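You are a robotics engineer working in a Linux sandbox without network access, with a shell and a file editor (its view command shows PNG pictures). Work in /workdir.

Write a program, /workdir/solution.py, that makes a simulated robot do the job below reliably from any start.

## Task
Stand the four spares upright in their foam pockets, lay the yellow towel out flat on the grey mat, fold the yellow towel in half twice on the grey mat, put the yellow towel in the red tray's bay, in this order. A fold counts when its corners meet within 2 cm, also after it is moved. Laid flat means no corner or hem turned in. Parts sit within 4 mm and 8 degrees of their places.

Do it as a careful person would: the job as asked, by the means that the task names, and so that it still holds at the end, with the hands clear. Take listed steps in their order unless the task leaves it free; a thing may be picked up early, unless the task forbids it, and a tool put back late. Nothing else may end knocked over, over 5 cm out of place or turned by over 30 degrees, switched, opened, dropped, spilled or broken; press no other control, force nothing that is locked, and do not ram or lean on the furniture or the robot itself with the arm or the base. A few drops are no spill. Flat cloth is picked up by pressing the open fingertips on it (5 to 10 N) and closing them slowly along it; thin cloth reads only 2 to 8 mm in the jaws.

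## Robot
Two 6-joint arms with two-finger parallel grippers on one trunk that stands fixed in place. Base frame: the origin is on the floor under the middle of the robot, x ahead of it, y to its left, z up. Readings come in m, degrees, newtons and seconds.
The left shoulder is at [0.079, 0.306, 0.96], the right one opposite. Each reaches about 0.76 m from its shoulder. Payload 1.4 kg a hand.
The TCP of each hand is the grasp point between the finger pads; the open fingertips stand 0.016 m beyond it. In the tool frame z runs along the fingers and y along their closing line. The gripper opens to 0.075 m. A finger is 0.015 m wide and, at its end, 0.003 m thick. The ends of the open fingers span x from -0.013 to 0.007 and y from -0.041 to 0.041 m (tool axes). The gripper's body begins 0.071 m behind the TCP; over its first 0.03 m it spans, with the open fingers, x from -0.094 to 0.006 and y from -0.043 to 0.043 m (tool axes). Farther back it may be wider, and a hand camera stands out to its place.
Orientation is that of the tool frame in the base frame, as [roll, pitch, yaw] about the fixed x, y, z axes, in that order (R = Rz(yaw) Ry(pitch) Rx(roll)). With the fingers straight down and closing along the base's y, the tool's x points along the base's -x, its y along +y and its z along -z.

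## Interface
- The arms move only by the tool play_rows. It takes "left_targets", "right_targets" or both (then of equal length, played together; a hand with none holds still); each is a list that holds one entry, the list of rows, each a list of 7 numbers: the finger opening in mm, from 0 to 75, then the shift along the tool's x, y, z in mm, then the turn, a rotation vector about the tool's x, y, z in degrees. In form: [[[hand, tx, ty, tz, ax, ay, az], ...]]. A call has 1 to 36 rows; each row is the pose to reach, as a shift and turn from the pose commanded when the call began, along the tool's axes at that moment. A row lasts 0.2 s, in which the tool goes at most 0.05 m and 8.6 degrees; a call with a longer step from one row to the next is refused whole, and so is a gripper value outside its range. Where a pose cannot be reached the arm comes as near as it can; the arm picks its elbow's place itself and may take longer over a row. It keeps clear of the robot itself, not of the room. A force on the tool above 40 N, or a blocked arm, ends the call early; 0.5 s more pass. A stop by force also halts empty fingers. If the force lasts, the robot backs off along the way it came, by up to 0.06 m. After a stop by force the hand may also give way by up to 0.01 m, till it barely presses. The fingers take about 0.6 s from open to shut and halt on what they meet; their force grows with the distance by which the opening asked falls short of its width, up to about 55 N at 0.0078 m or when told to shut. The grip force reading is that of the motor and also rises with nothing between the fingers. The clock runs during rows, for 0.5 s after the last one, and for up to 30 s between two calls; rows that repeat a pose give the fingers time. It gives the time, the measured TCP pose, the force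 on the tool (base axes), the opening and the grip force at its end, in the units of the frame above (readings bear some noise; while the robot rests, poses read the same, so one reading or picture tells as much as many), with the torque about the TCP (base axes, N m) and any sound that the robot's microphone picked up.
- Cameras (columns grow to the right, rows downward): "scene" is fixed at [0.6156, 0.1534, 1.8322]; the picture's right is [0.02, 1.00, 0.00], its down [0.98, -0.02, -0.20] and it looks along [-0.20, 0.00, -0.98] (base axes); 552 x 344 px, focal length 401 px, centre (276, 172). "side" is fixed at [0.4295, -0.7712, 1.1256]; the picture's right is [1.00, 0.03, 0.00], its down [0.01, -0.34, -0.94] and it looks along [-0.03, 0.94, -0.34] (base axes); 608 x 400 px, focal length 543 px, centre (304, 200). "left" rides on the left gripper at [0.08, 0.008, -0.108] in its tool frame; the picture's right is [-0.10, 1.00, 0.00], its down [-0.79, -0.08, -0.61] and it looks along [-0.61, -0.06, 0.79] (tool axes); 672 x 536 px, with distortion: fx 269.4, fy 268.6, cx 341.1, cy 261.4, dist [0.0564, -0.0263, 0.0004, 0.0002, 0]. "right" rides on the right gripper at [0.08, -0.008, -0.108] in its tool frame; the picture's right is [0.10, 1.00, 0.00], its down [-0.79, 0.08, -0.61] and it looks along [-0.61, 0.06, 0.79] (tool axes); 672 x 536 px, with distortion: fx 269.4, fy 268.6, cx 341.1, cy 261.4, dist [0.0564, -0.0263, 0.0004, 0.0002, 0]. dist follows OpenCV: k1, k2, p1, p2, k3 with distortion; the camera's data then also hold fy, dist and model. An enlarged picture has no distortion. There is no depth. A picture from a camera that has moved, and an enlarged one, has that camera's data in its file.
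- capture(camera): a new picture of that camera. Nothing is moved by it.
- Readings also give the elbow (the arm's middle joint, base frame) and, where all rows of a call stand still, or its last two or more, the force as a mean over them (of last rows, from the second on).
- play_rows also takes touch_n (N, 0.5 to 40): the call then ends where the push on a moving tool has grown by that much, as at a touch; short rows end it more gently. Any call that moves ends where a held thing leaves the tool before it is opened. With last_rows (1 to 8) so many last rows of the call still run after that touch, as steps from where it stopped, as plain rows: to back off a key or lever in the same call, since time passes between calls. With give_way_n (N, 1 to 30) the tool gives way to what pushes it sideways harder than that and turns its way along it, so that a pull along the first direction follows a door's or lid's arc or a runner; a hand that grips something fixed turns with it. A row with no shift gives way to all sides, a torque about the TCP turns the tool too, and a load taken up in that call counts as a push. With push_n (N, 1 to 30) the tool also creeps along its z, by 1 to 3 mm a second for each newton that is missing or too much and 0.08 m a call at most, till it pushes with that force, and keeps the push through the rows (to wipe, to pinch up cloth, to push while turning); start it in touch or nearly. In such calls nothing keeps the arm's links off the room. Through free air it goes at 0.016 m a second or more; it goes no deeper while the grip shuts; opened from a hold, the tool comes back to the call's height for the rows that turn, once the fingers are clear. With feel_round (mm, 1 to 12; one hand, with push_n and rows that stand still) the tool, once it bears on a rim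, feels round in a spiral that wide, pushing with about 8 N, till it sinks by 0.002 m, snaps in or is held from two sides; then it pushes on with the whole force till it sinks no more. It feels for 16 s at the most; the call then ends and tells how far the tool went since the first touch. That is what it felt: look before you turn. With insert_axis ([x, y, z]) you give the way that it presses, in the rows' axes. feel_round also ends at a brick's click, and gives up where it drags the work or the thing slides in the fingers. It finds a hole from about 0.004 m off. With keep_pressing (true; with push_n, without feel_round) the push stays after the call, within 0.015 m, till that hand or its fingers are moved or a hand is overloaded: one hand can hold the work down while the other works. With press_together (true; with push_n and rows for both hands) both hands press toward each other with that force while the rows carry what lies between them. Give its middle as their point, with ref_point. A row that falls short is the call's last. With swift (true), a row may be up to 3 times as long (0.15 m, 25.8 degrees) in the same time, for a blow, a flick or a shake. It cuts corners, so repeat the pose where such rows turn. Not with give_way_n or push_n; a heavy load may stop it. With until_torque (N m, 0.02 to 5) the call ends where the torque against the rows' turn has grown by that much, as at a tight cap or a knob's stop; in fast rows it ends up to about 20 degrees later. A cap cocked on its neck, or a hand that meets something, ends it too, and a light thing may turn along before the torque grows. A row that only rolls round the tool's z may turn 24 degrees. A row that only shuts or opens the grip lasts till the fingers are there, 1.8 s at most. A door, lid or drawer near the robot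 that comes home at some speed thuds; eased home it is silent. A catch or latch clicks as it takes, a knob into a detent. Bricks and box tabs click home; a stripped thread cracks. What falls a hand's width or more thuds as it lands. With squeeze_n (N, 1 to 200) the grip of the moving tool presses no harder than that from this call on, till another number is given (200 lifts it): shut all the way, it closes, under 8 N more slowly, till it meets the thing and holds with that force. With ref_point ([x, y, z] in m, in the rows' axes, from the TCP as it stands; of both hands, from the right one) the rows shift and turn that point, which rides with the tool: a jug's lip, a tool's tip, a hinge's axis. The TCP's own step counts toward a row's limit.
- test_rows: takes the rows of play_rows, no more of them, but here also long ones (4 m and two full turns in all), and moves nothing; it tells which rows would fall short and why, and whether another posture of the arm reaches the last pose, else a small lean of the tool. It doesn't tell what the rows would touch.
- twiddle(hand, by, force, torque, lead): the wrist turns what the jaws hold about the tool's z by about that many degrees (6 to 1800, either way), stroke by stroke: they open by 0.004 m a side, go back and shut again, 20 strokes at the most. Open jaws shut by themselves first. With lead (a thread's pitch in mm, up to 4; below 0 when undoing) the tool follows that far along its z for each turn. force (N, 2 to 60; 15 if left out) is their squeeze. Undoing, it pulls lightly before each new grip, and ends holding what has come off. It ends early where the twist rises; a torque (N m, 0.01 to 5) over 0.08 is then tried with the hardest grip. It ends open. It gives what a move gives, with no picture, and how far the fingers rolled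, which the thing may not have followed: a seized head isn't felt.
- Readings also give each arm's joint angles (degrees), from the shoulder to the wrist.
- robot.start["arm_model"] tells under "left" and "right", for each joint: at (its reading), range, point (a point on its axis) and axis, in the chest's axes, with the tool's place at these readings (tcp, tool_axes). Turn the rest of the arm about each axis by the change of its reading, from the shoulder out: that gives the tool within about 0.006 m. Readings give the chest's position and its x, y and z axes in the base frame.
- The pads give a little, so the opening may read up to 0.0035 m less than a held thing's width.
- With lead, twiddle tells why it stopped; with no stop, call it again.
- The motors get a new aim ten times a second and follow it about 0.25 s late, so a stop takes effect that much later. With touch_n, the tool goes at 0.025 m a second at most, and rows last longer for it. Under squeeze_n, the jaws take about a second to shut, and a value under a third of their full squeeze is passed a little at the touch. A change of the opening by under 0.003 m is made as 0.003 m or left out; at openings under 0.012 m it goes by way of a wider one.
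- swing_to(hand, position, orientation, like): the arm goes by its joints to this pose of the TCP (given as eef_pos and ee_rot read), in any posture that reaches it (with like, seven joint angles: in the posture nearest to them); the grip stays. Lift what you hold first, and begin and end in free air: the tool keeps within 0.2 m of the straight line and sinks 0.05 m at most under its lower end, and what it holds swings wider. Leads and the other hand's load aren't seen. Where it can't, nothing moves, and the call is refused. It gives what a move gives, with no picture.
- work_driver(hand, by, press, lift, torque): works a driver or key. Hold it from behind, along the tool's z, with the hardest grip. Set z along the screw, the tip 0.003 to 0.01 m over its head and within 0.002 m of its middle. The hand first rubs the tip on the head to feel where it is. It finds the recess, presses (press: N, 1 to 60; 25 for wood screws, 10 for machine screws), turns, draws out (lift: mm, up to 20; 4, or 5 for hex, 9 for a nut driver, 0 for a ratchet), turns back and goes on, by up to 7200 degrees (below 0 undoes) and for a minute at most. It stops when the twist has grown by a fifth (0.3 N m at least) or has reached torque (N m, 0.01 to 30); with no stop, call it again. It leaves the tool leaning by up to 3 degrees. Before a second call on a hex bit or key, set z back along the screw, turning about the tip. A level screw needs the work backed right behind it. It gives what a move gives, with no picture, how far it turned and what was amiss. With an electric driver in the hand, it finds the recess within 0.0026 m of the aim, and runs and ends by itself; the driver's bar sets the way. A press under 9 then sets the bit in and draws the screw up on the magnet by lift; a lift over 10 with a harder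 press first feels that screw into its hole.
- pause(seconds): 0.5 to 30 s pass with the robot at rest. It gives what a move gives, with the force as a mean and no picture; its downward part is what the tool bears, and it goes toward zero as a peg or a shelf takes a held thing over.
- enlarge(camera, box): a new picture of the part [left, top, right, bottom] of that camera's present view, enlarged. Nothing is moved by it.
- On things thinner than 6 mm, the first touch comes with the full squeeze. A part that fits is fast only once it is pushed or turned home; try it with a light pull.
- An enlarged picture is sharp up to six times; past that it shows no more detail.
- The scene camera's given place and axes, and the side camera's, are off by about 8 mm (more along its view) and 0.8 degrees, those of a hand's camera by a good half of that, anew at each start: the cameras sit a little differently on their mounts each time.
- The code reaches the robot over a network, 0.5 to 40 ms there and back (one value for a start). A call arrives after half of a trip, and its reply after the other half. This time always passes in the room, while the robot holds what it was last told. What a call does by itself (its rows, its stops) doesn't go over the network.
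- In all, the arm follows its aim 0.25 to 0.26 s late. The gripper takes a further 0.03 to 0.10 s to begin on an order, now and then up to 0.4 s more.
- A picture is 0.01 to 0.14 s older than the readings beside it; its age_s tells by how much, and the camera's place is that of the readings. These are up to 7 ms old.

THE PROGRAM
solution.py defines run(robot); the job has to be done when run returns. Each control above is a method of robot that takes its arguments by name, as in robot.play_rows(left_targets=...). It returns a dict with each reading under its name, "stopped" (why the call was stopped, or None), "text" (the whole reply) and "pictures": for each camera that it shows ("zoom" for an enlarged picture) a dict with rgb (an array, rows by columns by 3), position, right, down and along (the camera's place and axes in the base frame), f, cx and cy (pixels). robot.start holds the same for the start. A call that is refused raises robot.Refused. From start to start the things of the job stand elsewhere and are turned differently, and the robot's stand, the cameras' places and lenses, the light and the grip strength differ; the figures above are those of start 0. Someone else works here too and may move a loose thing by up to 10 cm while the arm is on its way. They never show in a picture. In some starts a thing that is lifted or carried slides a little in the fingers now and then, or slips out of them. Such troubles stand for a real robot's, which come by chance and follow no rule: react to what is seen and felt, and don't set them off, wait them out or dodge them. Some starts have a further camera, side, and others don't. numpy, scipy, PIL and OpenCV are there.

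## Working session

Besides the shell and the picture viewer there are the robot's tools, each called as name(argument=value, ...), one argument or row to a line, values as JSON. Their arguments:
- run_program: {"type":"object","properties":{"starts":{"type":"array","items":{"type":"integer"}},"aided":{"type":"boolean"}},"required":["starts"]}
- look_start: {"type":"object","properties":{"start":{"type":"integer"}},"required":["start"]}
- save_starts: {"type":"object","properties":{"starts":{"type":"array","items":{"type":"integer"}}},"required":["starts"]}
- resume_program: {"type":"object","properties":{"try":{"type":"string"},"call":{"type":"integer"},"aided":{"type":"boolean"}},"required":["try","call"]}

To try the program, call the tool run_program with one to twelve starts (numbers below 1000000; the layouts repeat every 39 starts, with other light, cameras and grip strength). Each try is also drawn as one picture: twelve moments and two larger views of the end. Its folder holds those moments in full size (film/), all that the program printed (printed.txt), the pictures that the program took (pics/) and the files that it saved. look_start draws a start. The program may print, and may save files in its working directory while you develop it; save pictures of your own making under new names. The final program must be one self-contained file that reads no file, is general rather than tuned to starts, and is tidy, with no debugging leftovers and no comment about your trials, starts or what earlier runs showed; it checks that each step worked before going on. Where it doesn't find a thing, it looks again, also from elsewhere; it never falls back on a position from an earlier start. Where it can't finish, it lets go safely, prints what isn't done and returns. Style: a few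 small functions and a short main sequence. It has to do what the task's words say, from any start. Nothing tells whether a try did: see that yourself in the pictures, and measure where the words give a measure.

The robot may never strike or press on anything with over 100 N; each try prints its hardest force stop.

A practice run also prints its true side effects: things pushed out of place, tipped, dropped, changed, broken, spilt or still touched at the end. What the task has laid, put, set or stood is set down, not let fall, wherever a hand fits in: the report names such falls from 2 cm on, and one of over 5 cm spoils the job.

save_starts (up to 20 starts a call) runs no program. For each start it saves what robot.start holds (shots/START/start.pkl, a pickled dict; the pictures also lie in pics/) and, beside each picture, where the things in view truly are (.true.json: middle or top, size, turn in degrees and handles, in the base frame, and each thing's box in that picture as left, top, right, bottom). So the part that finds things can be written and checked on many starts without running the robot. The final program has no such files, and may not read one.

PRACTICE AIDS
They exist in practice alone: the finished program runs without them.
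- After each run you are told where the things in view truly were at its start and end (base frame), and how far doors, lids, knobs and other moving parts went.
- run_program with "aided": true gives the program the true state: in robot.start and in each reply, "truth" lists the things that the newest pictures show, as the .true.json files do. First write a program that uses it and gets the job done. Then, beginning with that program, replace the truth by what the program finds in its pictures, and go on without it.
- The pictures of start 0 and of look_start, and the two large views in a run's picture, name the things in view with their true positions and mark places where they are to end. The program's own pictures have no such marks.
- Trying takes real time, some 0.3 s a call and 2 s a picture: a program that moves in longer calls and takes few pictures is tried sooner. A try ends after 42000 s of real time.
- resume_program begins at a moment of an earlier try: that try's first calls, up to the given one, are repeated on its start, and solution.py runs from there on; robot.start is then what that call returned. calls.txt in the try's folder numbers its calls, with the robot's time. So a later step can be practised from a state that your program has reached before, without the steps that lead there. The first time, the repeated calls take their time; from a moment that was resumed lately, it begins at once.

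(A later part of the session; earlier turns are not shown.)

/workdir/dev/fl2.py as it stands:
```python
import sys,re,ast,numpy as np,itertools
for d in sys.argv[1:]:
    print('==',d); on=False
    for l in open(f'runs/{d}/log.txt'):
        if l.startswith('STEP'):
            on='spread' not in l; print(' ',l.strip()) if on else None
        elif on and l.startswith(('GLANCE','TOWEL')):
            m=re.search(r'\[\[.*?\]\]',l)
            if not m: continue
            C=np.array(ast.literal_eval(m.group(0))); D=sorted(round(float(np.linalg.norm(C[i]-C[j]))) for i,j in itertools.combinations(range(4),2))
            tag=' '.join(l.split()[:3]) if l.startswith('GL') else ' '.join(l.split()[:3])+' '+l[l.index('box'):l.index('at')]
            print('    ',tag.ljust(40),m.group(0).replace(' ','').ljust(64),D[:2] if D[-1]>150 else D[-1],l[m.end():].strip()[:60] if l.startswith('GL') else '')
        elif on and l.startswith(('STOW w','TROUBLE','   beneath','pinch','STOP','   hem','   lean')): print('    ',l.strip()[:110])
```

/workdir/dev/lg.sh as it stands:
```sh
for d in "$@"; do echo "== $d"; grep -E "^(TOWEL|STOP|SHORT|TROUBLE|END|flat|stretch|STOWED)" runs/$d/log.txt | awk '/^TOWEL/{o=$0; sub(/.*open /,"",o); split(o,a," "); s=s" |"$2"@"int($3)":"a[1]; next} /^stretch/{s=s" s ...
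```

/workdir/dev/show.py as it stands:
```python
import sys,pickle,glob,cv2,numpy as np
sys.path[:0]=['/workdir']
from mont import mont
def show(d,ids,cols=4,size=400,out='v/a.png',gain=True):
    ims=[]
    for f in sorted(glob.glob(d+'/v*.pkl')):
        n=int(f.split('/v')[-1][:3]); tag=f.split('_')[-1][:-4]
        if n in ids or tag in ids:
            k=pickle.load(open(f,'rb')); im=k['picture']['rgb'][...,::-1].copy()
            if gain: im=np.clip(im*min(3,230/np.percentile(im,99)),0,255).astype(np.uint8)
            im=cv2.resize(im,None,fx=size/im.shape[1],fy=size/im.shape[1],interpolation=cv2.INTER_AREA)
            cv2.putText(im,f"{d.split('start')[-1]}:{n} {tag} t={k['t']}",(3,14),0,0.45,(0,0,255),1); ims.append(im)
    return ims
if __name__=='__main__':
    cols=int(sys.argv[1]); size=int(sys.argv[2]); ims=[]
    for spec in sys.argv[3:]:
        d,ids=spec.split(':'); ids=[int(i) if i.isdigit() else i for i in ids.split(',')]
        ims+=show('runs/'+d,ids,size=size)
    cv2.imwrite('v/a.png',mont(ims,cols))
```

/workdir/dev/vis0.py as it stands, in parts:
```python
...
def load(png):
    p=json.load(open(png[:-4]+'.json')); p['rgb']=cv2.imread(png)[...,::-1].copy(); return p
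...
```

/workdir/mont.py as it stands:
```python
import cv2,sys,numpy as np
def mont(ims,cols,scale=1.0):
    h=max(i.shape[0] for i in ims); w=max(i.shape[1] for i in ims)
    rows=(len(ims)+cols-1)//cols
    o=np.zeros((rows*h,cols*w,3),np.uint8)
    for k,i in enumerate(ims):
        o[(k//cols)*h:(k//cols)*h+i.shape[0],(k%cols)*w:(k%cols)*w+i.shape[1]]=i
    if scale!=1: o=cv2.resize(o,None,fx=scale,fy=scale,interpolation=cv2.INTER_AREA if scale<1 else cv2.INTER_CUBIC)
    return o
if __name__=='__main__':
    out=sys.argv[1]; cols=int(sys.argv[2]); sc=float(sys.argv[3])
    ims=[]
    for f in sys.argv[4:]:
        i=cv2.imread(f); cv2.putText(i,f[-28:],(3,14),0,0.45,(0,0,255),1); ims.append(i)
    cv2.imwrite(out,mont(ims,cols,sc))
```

```bash
cd /workdir; python dev/fl2.py 024_start9 024_start2 024_start6 024_start1 024_start0 024_start17 2>&1 | cut -c1-190; python - <<'E'
import json,glob
f=glob.glob('/workdir/shots/0/pics/000_scene.true.json')[0]
d=json.load(open(f))
for t in (d if isinstance(d,list) else d.get('things',d)):
    if 'towel' in str(t): print(t)
E
```

```text
== 024_start9
  STEP fold_away 125.9
     pinch left [-51, 194, 0] [ 0.9991 -0.0422  0.    ] 0.0 True 0.018 pitch 0 lean 7
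     pinch right [-67, -153, 0] [ 0.9991 -0.0422  0.    ] 0.0 True 0.018 pitch 0 lean 7
     hem -1.0 0.52
     hem 0.0 0.5
     GLANCE closed 140.1                      [[-65,-169,7],[203,-172,3],[223,193,3],[-44,211,5]]              [268, 268] {'left': ([-42, 194, 4], 0.0083), 'right': ([-61, -154, 3], 
     GLANCE drawn 144.5                       [[-154,-170,143],[43,-163,3],[46,205,3],[-153,205,146]]          [242, 245] {'left': ([-153, 190, 143], 0.0026), 'right': ([-153, -156, 
     GLANCE arched 148.0                      [[19,-165,40],[42,-163,3],[46,205,3],[-1,211,72]]                [44, 84] {'left': ([-5, 194, 71], 0.0026), 'right': ([17, -153, 39], 
     beneath left 0.7
     beneath right -1.0
     GLANCE placed 151.6                      [[32,-168,14],[42,-164,3],[49,206,3],[40,212,16]]                [15, 17] {'left': ([36, 196, 15], 0.0026), 'right': ([32, -153, 13], 
     lean [np.float64(30.0), np.float64(18.0)]
     GLANCE let go                            [[39,-165,13],[39,-168,3],[48,208,3],[46,210,11]]                [8, 10] {}
     TOWEL 38 162.1 box [138. 380.]           [[39,-165,13],[39,-168,3],[48,208,3],[46,210,11]]                [8, 10] 
  STEP fold_across 162.1
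     pinch left [20, -168, 0] [0.0233 0.9997 0.    ] 0.14 True 0.023 pitch 8 lean 13
     hem 0.5 0.49
     GLANCE closed 175.6                      [[42,-142,19],[40,-140,14],[49,204,3],[47,206,11]]               [6, 8] {'left': ([25, -138, 12], 0.0038)}
     GLANCE arched 182.4                      [[52,181,49],[49,177,48],[49,204,3],[47,206,11]]                 52 {'left': ([29, 180, 48], 0.0038)}
     beneath left -2.6
     GLANCE placed 185.0                      [[49,199,29],[46,195,28],[47,206,3],[45,208,10]]                 27 {'left': ([27, 196, 29], 0.0038)}
     lean [np.float64(55.0)]
     GLANCE let go                            [[55,212,22],[58,196,29],[47,206,3],[45,208,11]]                 30 {}
     TOWEL 45 193.1 box [147. 194.]           [[55,212,22],[58,196,29],[47,206,3],[45,208,11]]                 30 
  STEP turn_bundle 193.1
     GLANCE pressed 201.2                     [[55,213,6],[57,197,10],[47,206,2],[46,208,5]]                   17 {}
     GLANCE slid 206.2                        [[-115,-23,5],[-100,-20,10],[-107,-28,2],[-111,-31,4]]           17 {}
     TOWEL 48 213.2 box [194. 145.]           [[-115,-17,10],[-100,-14,20],[-107,-26,3],[-109,-28,9]]          22 
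  STEP stow 213.2
     pinch right [-114, -42, 0] [ 0.9993 -0.038   0.    ] 0.0 True 0.04 pitch 0 lean 15
     hem 1.5 0.47
     GLANCE closed 227.2                      [[-85,-13,21],[-80,-16,40],[-80,-25,12],[-82,-24,19]]            29 {'right': ([-74, -42, 13], 0.0134)}
     GLANCE hanging 235.2                     [[101,-295,249],[106,-299,268],[107,-307,239],[105,-306,247]]    30 {'right': ([112, -326, 242], 0.0128)}
     GLANCE placed 241.4                      [[-45,-257,22],[-48,-261,43],[-37,-269,16],[-41,-268,21]]        30 {'right': ([-33, -286, 19], 0.0131)}
     GLANCE opened 243.8                      [[-74,-256,11],[-59,-254,30],[-53,-273,7],[-64,-273,14]]         30 {}
     GLANCE left 245.4                        [[-75,-258,7],[-60,-253,22],[-55,-274,7],[-67,-276,10]]          27 {}
     TOWEL 59 250.0 box [201. 147.]           [[-75,-258,7],[-60,-253,22],[-55,-274,7],[-67,-276,10]]          27 
== 024_start2
  STEP fold_away 319.2
     pinch left [-169, 183, 0] [0.9995 0.0316 0.    ] 0.0 True 0.018 pitch 0 lean 7
     pinch right [-162, -161, 0] [0.9995 0.0316 0.    ] 0.0 True 0.018 pitch 0 lean 7
     hem -0.5 0.51
     hem 1.0 0.48
     GLANCE closed 334.0                      [[-150,-173,5],[93,-172,13],[100,199,3],[-165,200,5]]            [243, 265] {'left': ([-160, 184, 5], 0.0079), 'right': ([-152, -161, 3]
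     GLANCE drawn 338.4                       [[-238,-165,141],[-65,-179,12],[-42,188,3],[-241,200,149]]       [216, 247] {'left': ([-240, 186, 143], 0.0025), 'right': ([-240, -155, 
     GLANCE arched 341.6                      [[-91,-171,38],[-65,-179,12],[-43,189,3],[-90,196,72]]           [38, 84] {'left': ([-93, 181, 70], 0.0025), 'right': ([-92, -160, 40]
     beneath left 4.0
     beneath right 2.4
     GLANCE placed 345.1                      [[-71,-172,14],[-64,-179,10],[-40,187,3],[-47,194,19]]           [11, 19] {'left': ([-49, 178, 16], 0.0025), 'right': ([-71, -162, 16]
     lean [np.float64(30.0), np.float64(9.0)]
     GLANCE let go                            [[-48,-179,17],[-62,-180,5],[-44,189,3],[-44,192,11]]            [9, 18] {}
     TOWEL 57 356.6 box [141. 377.]           [[-48,-179,17],[-62,-180,5],[-44,189,3],[-44,192,11]]            [9, 18] 
  STEP fold_across 356.6
     pinch left [-66, -178, 0] [-0.0118  0.9999  0.    ] 0.0 True 0.023 pitch 0 lean 13
     hem 2.0 0.46
     GLANCE closed 369.7                      [[-47,-163,21],[-65,-161,14],[-44,189,3],[-44,192,11]]           [9, 19] {'left': ([-66, -153, 4], 0.0043)}
     GLANCE arched 376.0                      [[-46,178,58],[-64,173,54],[-44,189,3],[-44,192,11]]             57 {'left': ([-62, 162, 47], 0.0036)}
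     beneath left 0.5
     GLANCE placed 378.5                      [[-45,202,37],[-62,196,33],[-45,196,3],[-45,199,11]]             35 {'left': ([-62, 187, 25], 0.0036)}
     lean [np.float64(51.0)]
     GLANCE let go                            [[-41,209,13],[-57,195,26],[-46,196,3],[-45,199,9]]              26 {}
     TOWEL 64 386.4 box [149. 195.]           [[-41,209,13],[-57,195,26],[-46,196,3],[-45,199,9]]              26 
  STEP turn_bundle 386.4
     GLANCE pressed 393.6                     [[-41,209,12],[-58,194,22],[-45,196,3],[-45,198,8]]              25 {}
     GLANCE slid 398.2                        [[-189,-15,10],[-177,-38,18],[-178,-20,2],[-180,-19,7]]          27 {}
     TOWEL 67 404.3 box [194. 148.]           [[-189,-13,13],[-176,-30,25],[-177,-20,3],[-180,-18,9]]          25 
== 024_start6
  STEP fold_away 209.8
     pinch left [-139, 156, 0] [0.9953 0.0972 0.    ] 0.0 True 0.018 pitch 0 lean 7
     pinch right [-104, -186, 0] [0.9953 0.0972 0.    ] 0.0 True 0.018 pitch 0 lean 7
     hem 1.0 0.48
     hem -0.5 0.51
     GLANCE closed 223.4                      [[-97,-201,5],[169,-173,14],[130,200,3],[-138,173,4]]            [268, 269] {'left': ([-131, 158, 4], 0.0084), 'right': ([-97, -186, 5],
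     GLANCE drawn 227.9                       [[-189,-166,143],[5,-171,14],[11,199,3],[-194,204,142]]          [233, 248] {'left': ([-192, 189, 143], 0.0024), 'right': ([-191, -155, 
     GLANCE arched 231.6                      [[-22,-171,33],[6,-171,13],[9,200,3],[-43,204,71]]               [34, 86] {'left': ([-44, 189, 71], 0.0024), 'right': ([-22, -155, 39]
     beneath left 3.2
     beneath right 2.3
     GLANCE placed 235.1                      [[-5,-171,11],[8,-170,12],[13,200,3],[4,206,16]]                 [13, 17] {'left': ([4, 188, 14], 0.0024), 'right': ([-6, -158, 15], 0
     lean [np.float64(27.0), np.float64(9.0)]
     GLANCE let go                            [[5,-170,12],[11,-172,8],[11,202,3],[7,204,10]]                  [7, 8] {}
     TOWEL 46 246.7 box [141. 380.]           [[5,-170,12],[11,-172,8],[11,202,3],[7,204,10]]                  [7, 8] 
  STEP fold_across 246.7
     pinch left [-11, -172, 0] [0.0078 1.     0.    ] 0.0 True 0.023 pitch 0 lean 13
     hem -0.5 0.51
     GLANCE closed 260.2                      [[7,-153,20],[10,-162,7],[11,201,3],[7,203,10]]                  [8, 16] {'left': ([-22, -148, 6], 0.0027)}
     GLANCE placed 263.6                      [[12,-163,31],[9,-172,10],[11,201,3],[6,202,10]]                 [9, 23] {'left': ([-16, -157, 17], 0.0027)}
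     GLANCE opened 265.9                      [[10,-173,12],[8,-173,6],[11,201,3],[6,202,10]]                  [6, 9] {}
     TROUBLE 267.6 the pinch missed a layer of the towel
     TOWEL 53 272.9 box [139. 380.]           [[11,-173,13],[8,-173,7],[11,201,3],[6,202,10]]                  [7, 9] 
  STEP fold_across 272.9
     pinch left [-11, -174, 0] [0.0025 1.     0.    ] 0.0 True 0.023 pitch 0 lean 13
     hem 2.5 0.45
     GLANCE closed 286.7                      [[2,-157,3],[3,-151,2],[12,196,3],[8,190,10]]                    [6, 10] {'left': ([-21, -150, 8], 0.006)}
     GLANCE arched 293.5                      [[11,156,45],[77,14,3],[12,196,3],[8,190,10]]                    [10, 49] {'left': ([-18, 173, 50], 0.0033)}
     beneath left -5.5
     GLANCE placed 296.5                      [[8,170,20],[81,27,3],[13,196,3],[9,190,8]]                      [9, 23] {'left': ([-20, 186, 22], 0.0033)}
     lean [np.float64(53.0)]
     GLANCE let go                            [[6,214,16],[81,27,3],[12,196,3],[9,190,8]]                      [8, 23] {}
     TOWEL 60 304.1 box [191. 266.]           [[6,214,16],[81,27,3],[12,196,3],[9,190,8]]                      [8, 23] 
== 024_start1
  STEP fold_away 126.4
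     pinch left [-196, 164, 0] [0.9976 0.0696 0.    ] 0.0 True 0.018 pitch 0 lean 7
     pinch right [-171, -182, 0] [0.9976 0.0696 0.    ] 0.0 True 0.018 pitch 0 lean 7
     hem 0.0 0.5
     hem -0.5 0.51
     GLANCE closed 139.7                      [[77,197,5],[-193,181,4],[-166,-195,5],[101,-173,5]]             [268, 270] {'left': ([-189, 165, 3], 0.0088), 'right': ([-165, -182, 3]
     GLANCE drawn 144.2                       [[-48,202,5],[-248,204,146],[-246,-168,141],[-47,-165,5]]        [241, 245] {'left': ([-246, 191, 143], 0.0024), 'right': ([-246, -157, 
     GLANCE arched 147.9                      [[-48,202,5],[-99,210,68],[-72,-166,37],[-48,-164,5]]            [40, 81] {'left': ([-100, 193, 70], 0.0024), 'right': ([-75, -155, 38
     beneath left 2.2
     beneath right -0.5
     GLANCE placed 151.7                      [[-45,203,5],[-58,209,17],[-55,-166,12],[-48,-166,3]]            [11, 19] {'left': ([-56, 194, 17], 0.0024), 'right': ([-56, -154, 14]
     lean [np.float64(28.0), np.float64(15.0)]
     GLANCE let go                            [[-48,204,5],[-53,208,12],[-50,-166,11],[-49,-167,5]]            [6, 9] {}
     TOWEL 38 162.1 box [138. 383.]           [[-48,204,5],[-53,208,12],[-50,-166,11],[-49,-167,5]]            [6, 9] 
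  STEP fold_across 162.1
     pinch left [-69, -169, 0] [0.0021 1.     0.    ] 0.28 True 0.023 pitch 16 lean 13
     hem 0.5 0.49
     GLANCE closed 174.8                      [[-47,202,5],[-52,203,12],[-42,-150,14],[-53,-155,1]]            [9, 18] {'left': ([-64, -147, 11], 0.0063)}
     GLANCE arched 181.3                      [[-47,202,5],[-53,204,12],[-43,180,50],[-50,166,50]]             58 {'left': ([-66, 176, 47], 0.0035)}
     beneath left -1.0
     GLANCE placed 183.9                      [[-49,206,4],[-55,208,11],[-43,196,30],[-49,183,32]]             36 {'left': ([-67, 193, 29], 0.0035)}
     lean [np.float64(56.0)]
     GLANCE let go                            [[-50,207,4],[-55,209,11],[-38,208,6],[-36,190,23]]              29 {}
     TOWEL 45 192.1 box [148. 194.]           [[-50,207,4],[-55,209,11],[-38,208,6],[-36,190,23]]              29 
  STEP turn_bundle 192.1
     GLANCE pressed 199.8                     [[-50,207,2],[-55,209,6],[-35,208,3],[-35,191,10]]               27 {}
     GLANCE slid 204.4                        [[-206,-23,2],[-209,-30,6],[-204,-9,5],[-189,-12,11]]            27 {}
     TOWEL 48 211.0 box [193. 150.]           [[-206,-22,3],[-207,-28,9],[-203,-8,5],[-187,-7,20]]             31 
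  STEP stow 211.0
     pinch right [-210, -32, 0] [ 0.9978 -0.0665  0.    ] 0.0 True 0.04 pitch 0 lean 15
     hem 2.5 0.45
     GLANCE closed 225.9                      [[-170,-24,11],[-175,-29,16],[-175,-8,12],[-169,-8,29]]          25 {'right': ([-169, -35, 9], 0.0129)}
     GLANCE hanging 234.4                     [[113,-314,246],[109,-319,251],[107,-298,247],[113,-298,263]]    25 {'right': ([113, -324, 245], 0.0126)}
     GLANCE placed 240.7                      [[-30,-268,16],[-36,-272,22],[-37,-252,17],[-38,-251,35]]        27 {'right': ([-30, -278, 18], 0.0126)}
     GLANCE opened 243.3                      [[-50,-269,8],[-59,-274,9],[-59,-251,7],[-40,-248,28]]           37 {}
     GLANCE left 244.9                        [[-53,-271,8],[-61,-277,9],[-62,-254,7],[-43,-249,26]]           37 {}
     TOWEL 59 249.5 box [196. 143.]           [[-53,-271,8],[-61,-277,9],[-62,-254,7],[-43,-249,26]]           37 
== 024_start0
  STEP fold_away 243.8
     pinch left [-213, 177, 0] [1.     0.0091 0.    ] 0.0 True 0.018 pitch 0 lean 7
     pinch right [-207, -170, 0] [1.     0.0091 0.    ] 0.0 True 0.018 pitch 0 lean 7
     hem 0.5 0.49
     hem 0.5 0.49
     GLANCE closed 258.2                      [[-199,-184,12],[64,-179,14],[62,191,3],[-206,192,4]]            [263, 268] {'left': ([-203, 177, 3], 0.0079), 'right': ([-197, -171, 3]
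     GLANCE drawn 262.6                       [[-270,-165,150],[-78,-168,15],[-68,199,4],[-270,204,146]]       [235, 247] {'left': ([-268, 190, 143], 0.0024), 'right': ([-268, -154, 
     GLANCE arched 266.0                      [[-99,-166,46],[-79,-168,15],[-68,199,3],[-118,205,71]]          [37, 85] {'left': ([-120, 192, 70], 0.0024), 'right': ([-101, -153, 3
     beneath left 0.8
     beneath right -0.3
     GLANCE placed 269.4                      [[-89,-171,18],[-70,-168,5],[-64,198,3],[-76,204,17]]            [19, 23] {'left': ([-75, 189, 17], 0.0024), 'right': ([-91, -157, 13]
     lean [np.float64(27.0), np.float64(10.0)]
     GLANCE let go                            [[-73,-166,13],[-71,-168,8],[-65,201,3],[-70,204,9]]             [6, 8] {}
     TOWEL 50 280.1 box [141. 381.]           [[-73,-166,13],[-71,-168,8],[-65,201,3],[-70,204,9]]             [6, 8] 
  STEP fold_across 280.1
     pinch left [-92, -166, 0] [0.0235 0.9997 0.    ] 0.14 True 0.023 pitch 8 lean 13
     hem -1.0 0.52
     GLANCE closed 293.5                      [[-77,-150,24],[-76,-150,18],[-66,201,3],[-71,202,10]]           [6, 9] {'left': ([-92, -142, 5], 0.0066)}
     GLANCE arched 300.2                      [[-66,189,57],[-65,185,56],[-66,201,3],[-71,202,10]]             55 {'left': ([-84, 177, 47], 0.0055)}
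     beneath left -3.6
     GLANCE placed 302.7                      [[-72,207,28],[-71,202,28],[-75,206,3],[-81,207,9]]              26 {'left': ([-88, 194, 21], 0.0057)}
     lean [np.float64(52.0)]
     GLANCE let go                            [[-66,216,4],[-61,205,12],[-77,211,3],[-83,213,8]]               24 {}
     TOWEL 57 310.6 box [158. 197.]           [[-66,216,4],[-61,205,12],[-77,211,3],[-83,213,8]]               24 
  STEP turn_bundle 310.6
     GLANCE pressed 317.8                     [[-63,216,2],[-58,204,8],[-77,211,2],[-83,213,5]]                27 {}
     GLANCE slid 322.6                        [[-196,-7,2],[-184,-3,7],[-191,-22,2],[-194,-27,5]]              26 {}
     TOWEL 60 329.0 box [194. 159.]           [[-195,-5,3],[-182,2,11],[-191,-21,3],[-194,-25,7]]              30 
  STEP stow 329.0
     pinch right [-199, -28, 0] [ 0.9954 -0.096   0.    ] 0.14 True 0.04 pitch 8 lean 15
     hem 3.5 0.43
     GLANCE closed 343.9                      [[-159,-9,7],[-164,9,34],[-158,-35,6],[-159,-34,9]]              52 {'right': ([-157, -28, 12], 0.0119)}
     GLANCE hanging 352.4                     [[105,-307,234],[94,-291,260],[109,-334,231],[107,-332,234]]     54 {'right': ([108, -324, 239], 0.011)}
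     GLANCE placed 358.8                      [[-36,-266,11],[-52,-248,34],[-31,-292,11],[-33,-290,13]]        54 {'right': ([-35, -283, 19], 0.0106)}
     GLANCE opened 361.4                      [[-58,-259,7],[-52,-248,24],[-27,-293,6],[-37,-290,6]]           55 {}
     GLANCE left 363.2                        [[-63,-261,7],[-57,-251,23],[-30,-295,7],[-41,-292,7]]           54 {}
     TOWEL 71 367.9 box [197. 156.]           [[-63,-261,7],[-57,-251,23],[-30,-295,7],[-41,-292,7]]           54 
== 024_start17
  STEP fold_away 155.8
     pinch left [-208, 195, 0] [1.     0.0047 0.    ] 0.0 True 0.018 pitch 0 lean 7
     pinch right [-206, -153, 0] [1.     0.0047 0.    ] 0.0 True 0.018 pitch 0 lean 7
     hem 1.0 0.48
     hem 0.0 0.5
     GLANCE closed 170.2                      [[-198,212,5],[64,204,15],[61,-171,7],[-206,-166,5]]             [262, 267] {'left': ([-196, 196, 4], 0.0076), 'right': ([-201, -153, 3]
     GLANCE drawn 174.7                       [[-269,203,144],[-67,201,11],[-73,-173,8],[-271,-167,142]]       [239, 242] {'left': ([-268, 189, 143], 0.0024), 'right': ([-269, -155, 
     GLANCE arched 178.2                      [[-118,204,70],[-67,201,11],[-73,-173,8],[-95,-168,40]]          [39, 78] {'left': ([-120, 190, 71], 0.0024), 'right': ([-98, -160, 37
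     beneath left 1.2
     beneath right -0.5
     GLANCE placed 182.0                      [[-76,204,16],[-65,201,8],[-71,-173,3],[-84,-174,18]]            [14, 20] {'left': ([-77, 188, 16], 0.0024), 'right': ([-85, -162, 16]
     lean [np.float64(22.0), np.float64(18.0)]
     GLANCE let go                            [[-67,200,12],[-63,201,6],[-72,-173,6],[-75,-173,11]]            [6, 7] {}
     TOWEL 42 192.2 box [141. 381.]           [[-67,200,12],[-63,201,6],[-72,-173,6],[-75,-173,11]]            [6, 7] 
  STEP fold_across 192.2
     pinch left [-94, -175, 0] [0.0224 0.9997 0.    ] 0.56 True 0.023 pitch 32 lean 13
     hem 1.0 0.48
     GLANCE closed 205.8                      [[-66,197,12],[-63,199,6],[-73,-141,6],[-79,-148,25]]            [7, 21] {'left': ([-91, -140, 10], 0.0035)}
     GLANCE arched 212.8                      [[-66,197,11],[-63,199,5],[-70,152,52],[-61,173,53]]             67 {'left': ([-85, 170, 45], 0.0034)}
     beneath left 3.1
     GLANCE placed 214.9                      [[-66,201,10],[-63,203,5],[-70,180,28],[-61,198,24]]             33 {'left': ([-81, 194, 21], 0.0034)}
     lean [np.float64(54.0)]
     GLANCE let go                            [[-66,201,9],[-63,203,3],[-72,205,20],[-63,207,14]]              19 {}
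     TOWEL 49 223.2 box [138. 192.]           [[-66,201,9],[-63,203,3],[-72,205,20],[-63,207,14]]              19 
  STEP turn_bundle 223.2
     GLANCE pressed 231.3                     [[-65,201,6],[-63,203,2],[-72,206,14],[-63,207,11]]              15 {}
     GLANCE slid 236.1                        [[-198,-14,7],[-199,-11,2],[-206,-25,14],[-205,-13,11]]          20 {}
     TOWEL 52 242.9 box [188. 139.]           [[-193,-7,9],[-194,-4,3],[-201,-16,19],[-200,-5,14]]             21 
  STEP stow 242.9
     pinch right [-206, -32, 0] [ 0.9879 -0.1553  0.    ] 0.0 True 0.04 pitch 0 lean 15
     hem 1.0 0.48
     GLANCE closed 256.6                      [[-165,-9,21],[-174,-9,16],[-174,-16,37],[-172,-8,32]]           22 {'right': ([-165, -36, 15], 0.0092)}
     GLANCE hanging 264.9                     [[100,-298,239],[96,-297,234],[93,-306,254],[93,-298,250]]       22 {'right': ([105, -324, 234], 0.009)}
     GLANCE placed 271.3                      [[-39,-262,23],[-41,-262,17],[-50,-269,36],[-48,-261,32]]        22 {'right': ([-33, -289, 19], 0.009)}
     GLANCE opened 273.9                      [[-46,-259,13],[-47,-259,8],[-63,-267,28],[-61,-260,14]]         27 {}
     GLANCE left 275.7                        [[-49,-259,13],[-50,-260,7],[-65,-268,23],[-63,-261,13]]         23 {}
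     TOWEL 63 280.8 box [191. 150.]           [[-49,-259,13],[-50,-260,7],[-65,-268,23],[-63,-261,13]]         23 
{'name': 'yellow towel', 'centre': [0.476, 0.171, 0.758], 'corners': [[0.515, 0.287, 0.741], [0.397, 0.236, 0.745], [0.478, 0.024, 0.743], [0.512, 0.021, 0.738]], 'top_z': 0.808, 'own_corners': [[0.492, 0.258, 0.738], [0.549, 0.165, 0.739], [0.512, 0.021, 0.738], [0.528, 0.234, 0.765]], 'lies_open': 0.26, 'box': [230, 162, 329, 224]}
```

```bash
cd /workdir; python dev/bundle.py 4 130 024_start9:38,47,48,49 2>&1 | tail -3; grep -n "view" runs/024_start9/log.txt | tail -30 | tr '\n' ' '; python dev/show.py 4 400 024_start9:39,40,41,42,43,44,45,46,47,48
```

```text
161:   view 31 left 163:   view 32 right 170:   view 33 zoom 178:   view 34 left 181:   view 35 right 188:   view 36 left 190:   view 37 right 199:   view 38 zoom 201:   view 39 zoom 207:   view 40 left 212:   view 41 left 216:   view 42 left 224:   view 43 left 229:   view 44 left 236:   view 45 zoom 238:   view 46 zoom 246:   view 47 left 250:   view 48 zoom 252:   view 49 zoom 258:   view 50 right 263:   view 51 right 267:   view 52 right 274:   view 53 right 279:   view 54 right 283:   view 55 right 287:   view 56 right 290:   view 57 zoom 291:   view 58 zoom 292:   view 59 zoom 294:   view 60 zoom 
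```

View /workdir/v/a.png

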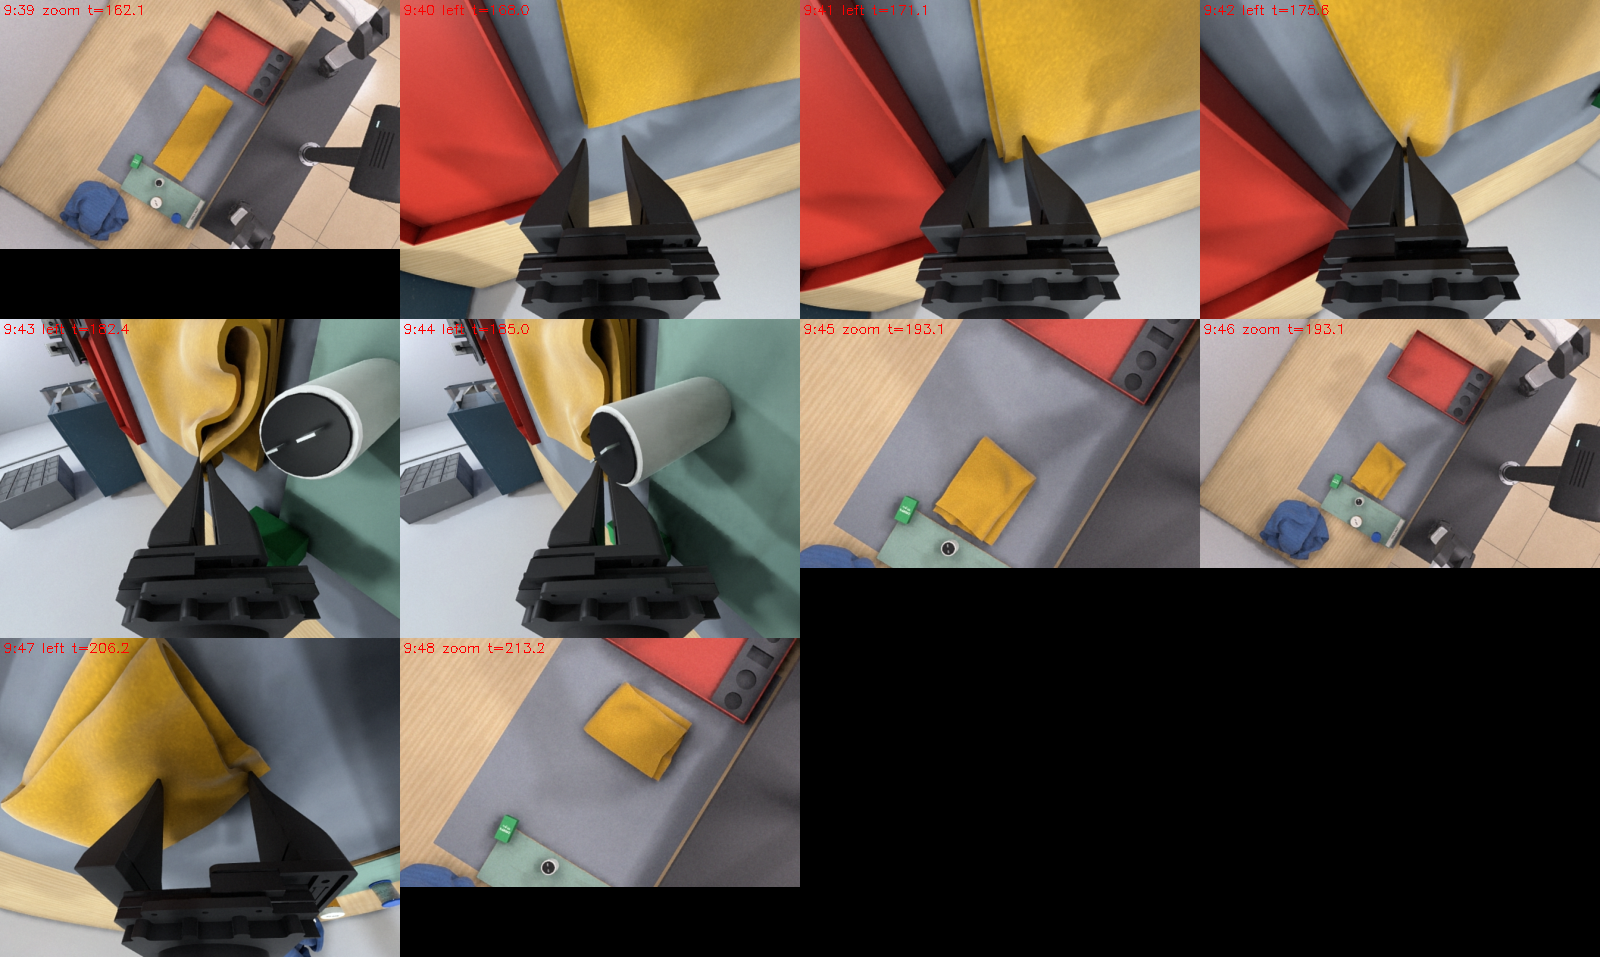

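```bash
cd /workdir; for s in 0 1 2 3 6 7 9 10 12 14 17; do echo "== $s"; grep -E "^(TOWEL|flat|stretch|STEP|TROUBLE)" runs/024_start$s/log.txt | awk '/^STEP fold_away/{exit} /^TOWEL/{o=$0; sub(/.*TRUE /,"",o); sub(/ d01.*/,"",o); gsub(/ /,"",o); last="v"$2" t"int($3)" "o; next} /^flat/{print "  "last"  "substr($0,7,70); next} /^stretch/{printf "  span %s %s %s;", $3,$4,$5; next}' | sed 's/np.float64//g' | cut -c1-230 | tail -6; done
```

```text
== 0
  v17 t19 [[-48,73,3],[9,-20,4],[-28,-164,3],[-12,49,30]]open0.26  [0.1583 0.2451] 21.1 0.238 0.1116 [1.2, 1.6, 1.9, 2.3] -0.0766 [ 0.024
  span 0.471 [(89.0), (180.0)];  span 0.34 [(0.0), (180.0)];  v25 t127 [[96,-134,4],[-146,-153,3],[-193,201,3],[83,183,3]]open0.9  [0.2812 0.3726] 2.2 0.904 0.0458 [0.6, 0.8, 2.7, 2.9] -0.029 [0.0147 0
  span 0.325 [(0.0), (180.0)];  v29 t166 [[-191,-189,6],[79,-180,11],[72,184,17],[-190,186,4]]open0.97  [0.2775 0.3769] 0.0 0.976 0.0111 [0.5, 0.7, 0.8, 0.8] -0.0257 [ 0.0071
  span 0.343 [(0.0), (180.0)];  v33 t205 [[80,-168,4],[-167,-162,3],[-212,192,3],[65,198,6]]open0.98  [0.2808 0.3765] 3.3 0.981 0.0229 [0.9, 0.9, 1.6, 2.7] -0.0119 [ 0.0015
  span 0.328 [(0.0), (180.0)];  v37 t243 [[-205,-184,7],[66,-178,14],[64,191,4],[-213,193,3]]open1.0  [0.2803 0.3792] 0.5 1.003 0.0097 [0.8, 0.9, 0.9, 0.9] -0.0102 [-0.0071
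== 1
  v17 t19 [[-49,72,3],[9,-20,4],[-26,-164,3],[-13,49,30]]open0.26  [0.1587 0.243 ] 22.8 0.23 0.148 [1.0, 1.4, 1.5, 1.6] -0.0763 [ 0.0082 
  span 0.461 [(180.0), (93.0)];  span 0.359 [(180.0), (180.0)];  v25 t126 [[79,196,6],[-196,181,3],[-170,-196,3],[103,-171,5]]open1.0  [0.279  0.3784] 4.0 1.011 0.0076 [0.7, 0.8, 0.8, 0.8] -0.031 [ 0.0027 
== 2
  v18 t19 [[-48,73,3],[9,-20,4],[-29,-164,3],[-12,49,30]]open0.26  [0.1568 0.2468] 20.0 0.237 0.1094 [1.3, 1.4, 1.6, 2.0] -0.0776 [ 0.002
  span 0.461 [(90.0), (180.0)];  span 0.354 [(180.0), (180.0)];  v26 t122 [[112,-151,35],[-132,-176,4],[-182,197,4],[91,198,13]]open0.92  [0.2784 0.3755] 3.2 0.913 0.0357 [0.7, 0.9, 1.1, 2.7] -0.0421 [0.0084 
  span 0.349 [(0.0), (180.0)];  v30 t161 [[-79,-212,42],[189,-192,10],[121,168,3],[-147,120,3]]open0.97  [0.2769 0.3706] 10.4 0.978 0.0224 [0.5, 0.8, 0.9, 1.7] -0.0358 [ 0.066
  span 0.463 [(83.0), (106.0)];  span 0.352 [(113.0), (180.0)];  v40 t279 [[103,-165,14],[-170,-164,3],[-145,209,11],[126,190,8]]open0.98  [0.2821 0.3769] -3.5 0.976 0.0176 [0.9, 0.9, 1.1, 1.3] -0.0553 [0.0203
  span 0.351 [(0.0), (180.0)];  v44 t319 [[-161,-178,3],[111,-168,12],[100,200,4],[-169,198,3]]open1.0  [0.2791 0.3787] 1.8 1.0 0.0106 [0.8, 0.8, 0.9, 1.1] -0.0536 [0.0144 0.
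== 3
  v17 t19 [[-47,73,3],[9,-20,4],[-30,-164,3],[-12,49,30]]open0.26  [0.1586 0.248 ] 19.2 0.241 0.1087 [1.6, 1.7, 1.7, 2.4] -0.074 [ 0.0155
  span 0.402 [(87.0), (105.0)];  span 0.326 [(180.0), (180.0)];  v25 t121 [[-179,-191,3],[90,-166,15],[77,157,3],[-179,184,4]]open0.93  [0.2815 0.3733] 3.2 0.926 0.0296 [0.6, 0.9, 1.5, 2.4] -0.027 [ 0.0053 
  span 0.352 [(0.0), (180.0)];  v29 t160 [[85,-171,10],[-163,-155,3],[-189,201,6],[72,197,8]]open0.98  [0.2779 0.3761] 0.6 0.972 0.034 [0.4, 0.8, 1.3, 2.7] -0.0297 [ 0.008  
  span 0.33 [(0.0), (180.0)];  v33 t198 [[-190,-192,3],[82,-181,10],[65,192,9],[-204,185,3]]open0.99  [0.2805 0.3774] 2.3 0.996 0.0109 [0.5, 0.6, 0.7, 0.8] -0.0179 [-0.0022
== 6
  v17 t19 [[-48,73,3],[9,-20,4],[-27,-164,3],[-12,49,30]]open0.26  [0.1596 0.2487] 19.3 0.241 0.1041 [1.1, 1.8, 1.8, 2.1] -0.0713 [-0.051
  span 0.409 [(86.0), (180.0)];  span 0.323 [(180.0), (180.0)];  v25 t130 [[-118,-178,3],[157,-150,3],[137,177,23],[-104,197,3]]open0.91  [0.2777 0.3717] 3.3 0.905 0.0399 [0.8, 0.8, 0.8, 3.4] -0.0712 [ 0.0038
  span 0.345 [(0.0), (180.0)];  v29 t170 [[157,-169,13],[-109,-187,3],[-141,184,3],[134,197,8]]open0.99  [0.2804 0.3741] 4.2 0.985 0.0136 [0.9, 0.9, 0.9, 0.9] -0.0681 [ 0.0029
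  span 0.353 [(0.0), (180.0)];  v33 t209 [[-100,-200,3],[169,-172,13],[134,199,3],[-142,174,3]]open1.0  [0.2783 0.3779] 5.6 1.011 0.0075 [0.7, 0.8, 0.9, 1.2] -0.0576 [ 0.0105
== 7
  v17 t19 [[-48,73,3],[9,-20,4],[-28,-164,3],[-12,49,30]]open0.26  [0.1515 0.2536] 16.2 0.236 0.0953 [1.4, 1.7, 2.3, 3.2] -0.0807 [ 0.024
  span 0.473 [(92.0), (110.0)];  span 0.358 [(0.0), (85.0)];  v25 t124 [[70,-180,12],[-201,-181,3],[-193,196,12],[73,177,15]]open0.98  [0.2773 0.3882] -0.9 0.985 0.0266 [0.7, 0.8, 1.2, 1.4] -0.021 [0.0024 
  span 0.358 [(0.0), (180.0)];  v29 t162 [[-209,-175,3],[66,-187,7],[82,182,4],[-185,199,13]]open0.99  [0.2804 0.3877] -3.1 1.0 0.0166 [0.8, 0.8, 0.8, 0.9] -0.0159 [0.0037 0
== 9
  v17 t18 [[-48,73,3],[9,-20,4],[-28,-164,3],[-12,49,30]]open0.26  [0.1552 0.247 ] 19.9 0.235 0.1072 [1.2, 1.6, 2.1, 2.6] -0.0782 [-0.084
  span 0.457 [(77.0), (83.0)];  span 0.35 [(104.0), (180.0)];  v25 t125 [[-68,-168,5],[209,-169,3],[223,193,3],[-49,210,3]]open1.0  [0.2814 0.3768] -2.4 1.001 0.0104 [0.5, 0.7, 0.8, 1.0] -0.0022 [0.0333
== 10
  v17 t20 [[-48,73,3],[9,-20,4],[-27,-164,3],[-12,49,30]]open0.26  [0.1565 0.2456] 21.3 0.231 0.1103 [1.3, 1.4, 1.5, 1.8] -0.0777 [ 0.026
  span 0.406 [(180.0), (96.0)];  span 0.292 [(180.0), (180.0)];  span 0.357 [(0.0), (80.0)];  v27 t159 [[78,202,7],[-185,216,3],[-215,-157,3],[61,-171,9]]open1.0  [0.2809 0.3774] -2.6 0.994 0.0152 [0.6, 0.7, 0.9, 1.2] -0.0107 [0.0
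== 12
  v17 t18 [[-47,73,3],[9,-20,4],[-30,-164,3],[-12,49,30]]open0.26  [0.161  0.2434] 21.7 0.238 0.1138 [0.9, 1.6, 1.6, 1.6] -0.0747 [-0.099
  span 0.412 [(94.0), (-99.0)];  span 0.372 [(180.0), (180.0)];  v25 t127 [[86,-167,3],[131,-22,27],[-57,133,7],[182,184,36]]open0.52  [0.2442 0.368 ] 11.9 0.502 0.0908 [0.8, 1.5, 2.0, 2.3] -0.0314 [ 0.046
  span 0.462 [(92.0), (180.0)];  span 0.328 [(111.0), (180.0)];  v33 t233 [[-66,-192,4],[205,-170,15],[199,175,10],[-74,184,6]]open0.98  [0.2813 0.378 ] 2.0 0.977 0.0168 [0.8, 1.0, 1.0, 1.5] -0.0159 [ 0.0076
  span 0.344 [(0.0), (180.0)];  v37 t271 [[203,-167,13],[-45,-165,3],[-90,190,3],[186,201,7]]open0.98  [0.279 0.379] 3.2 0.986 0.0364 [0.8, 1.0, 1.9, 2.7] -0.0197 [ 0.0021 -
  span 0.325 [(0.0), (180.0)];  v41 t308 [[-70,-194,3],[200,-177,11],[181,193,3],[-96,183,3]]open1.0  [0.2787 0.38  ] 3.1 1.002 0.0091 [0.7, 0.8, 0.8, 1.1] -0.0229 [-0.0022
== 14
  v17 t19 [[-48,73,3],[9,-20,4],[-29,-164,3],[-12,49,30]]open0.26  [0.1542 0.2513] 17.9 0.24 0.1041 [1.6, 1.6, 2.4, 3.1] -0.0782 [-0.0854
  span 0.422 [(82.0), (110.0)];  span 0.274 [(180.0), (85.0)];  span 0.457 [(86.0), (94.0)];  span 0.356 [(113.0), (180.0)];  v34 t215 [[-46,-20,3],[-16,-33,3],[68,20,9],[10,142,3]]open0.3  [0.1521 0.309 ] -12.5 0.28 0.1043 [1.6, 
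  span 0.364 [(83.0), (90.0)];
== 17
  v17 t19 [[-48,73,3],[9,-20,4],[-27,-164,3],[-12,49,30]]open0.26  [0.1559 0.2446] 21.5 0.231 0.1079 [1.1, 1.6, 1.8, 1.9] -0.0781 [ 0.027
  span 0.453 [(180.0), (94.0)];  span 0.309 [(180.0), (180.0)];  v25 t118 [[87,210,21],[-183,214,3],[-194,-159,3],[83,-151,3]]open0.97  [0.2794 0.3766] -1.3 0.976 0.0161 [0.5, 0.8, 0.8, 0.9] -0.0294 [0.0162
  span 0.367 [(0.0), (180.0)];  v29 t155 [[-207,212,3],[64,204,15],[67,-168,8],[-206,-166,3]]open0.99  [0.2799 0.3801] 0.3 0.991 0.0107 [0.7, 1.0, 1.2, 1.3] -0.0111 [-0.0043
```

```bash
cd /workdir; python dev/bundle.py 4 230 024_start0:25,29,33,37 024_start2:26,30,40,44 024_start3:25,29,33 024_start6:25
```

```text
(no output)
```

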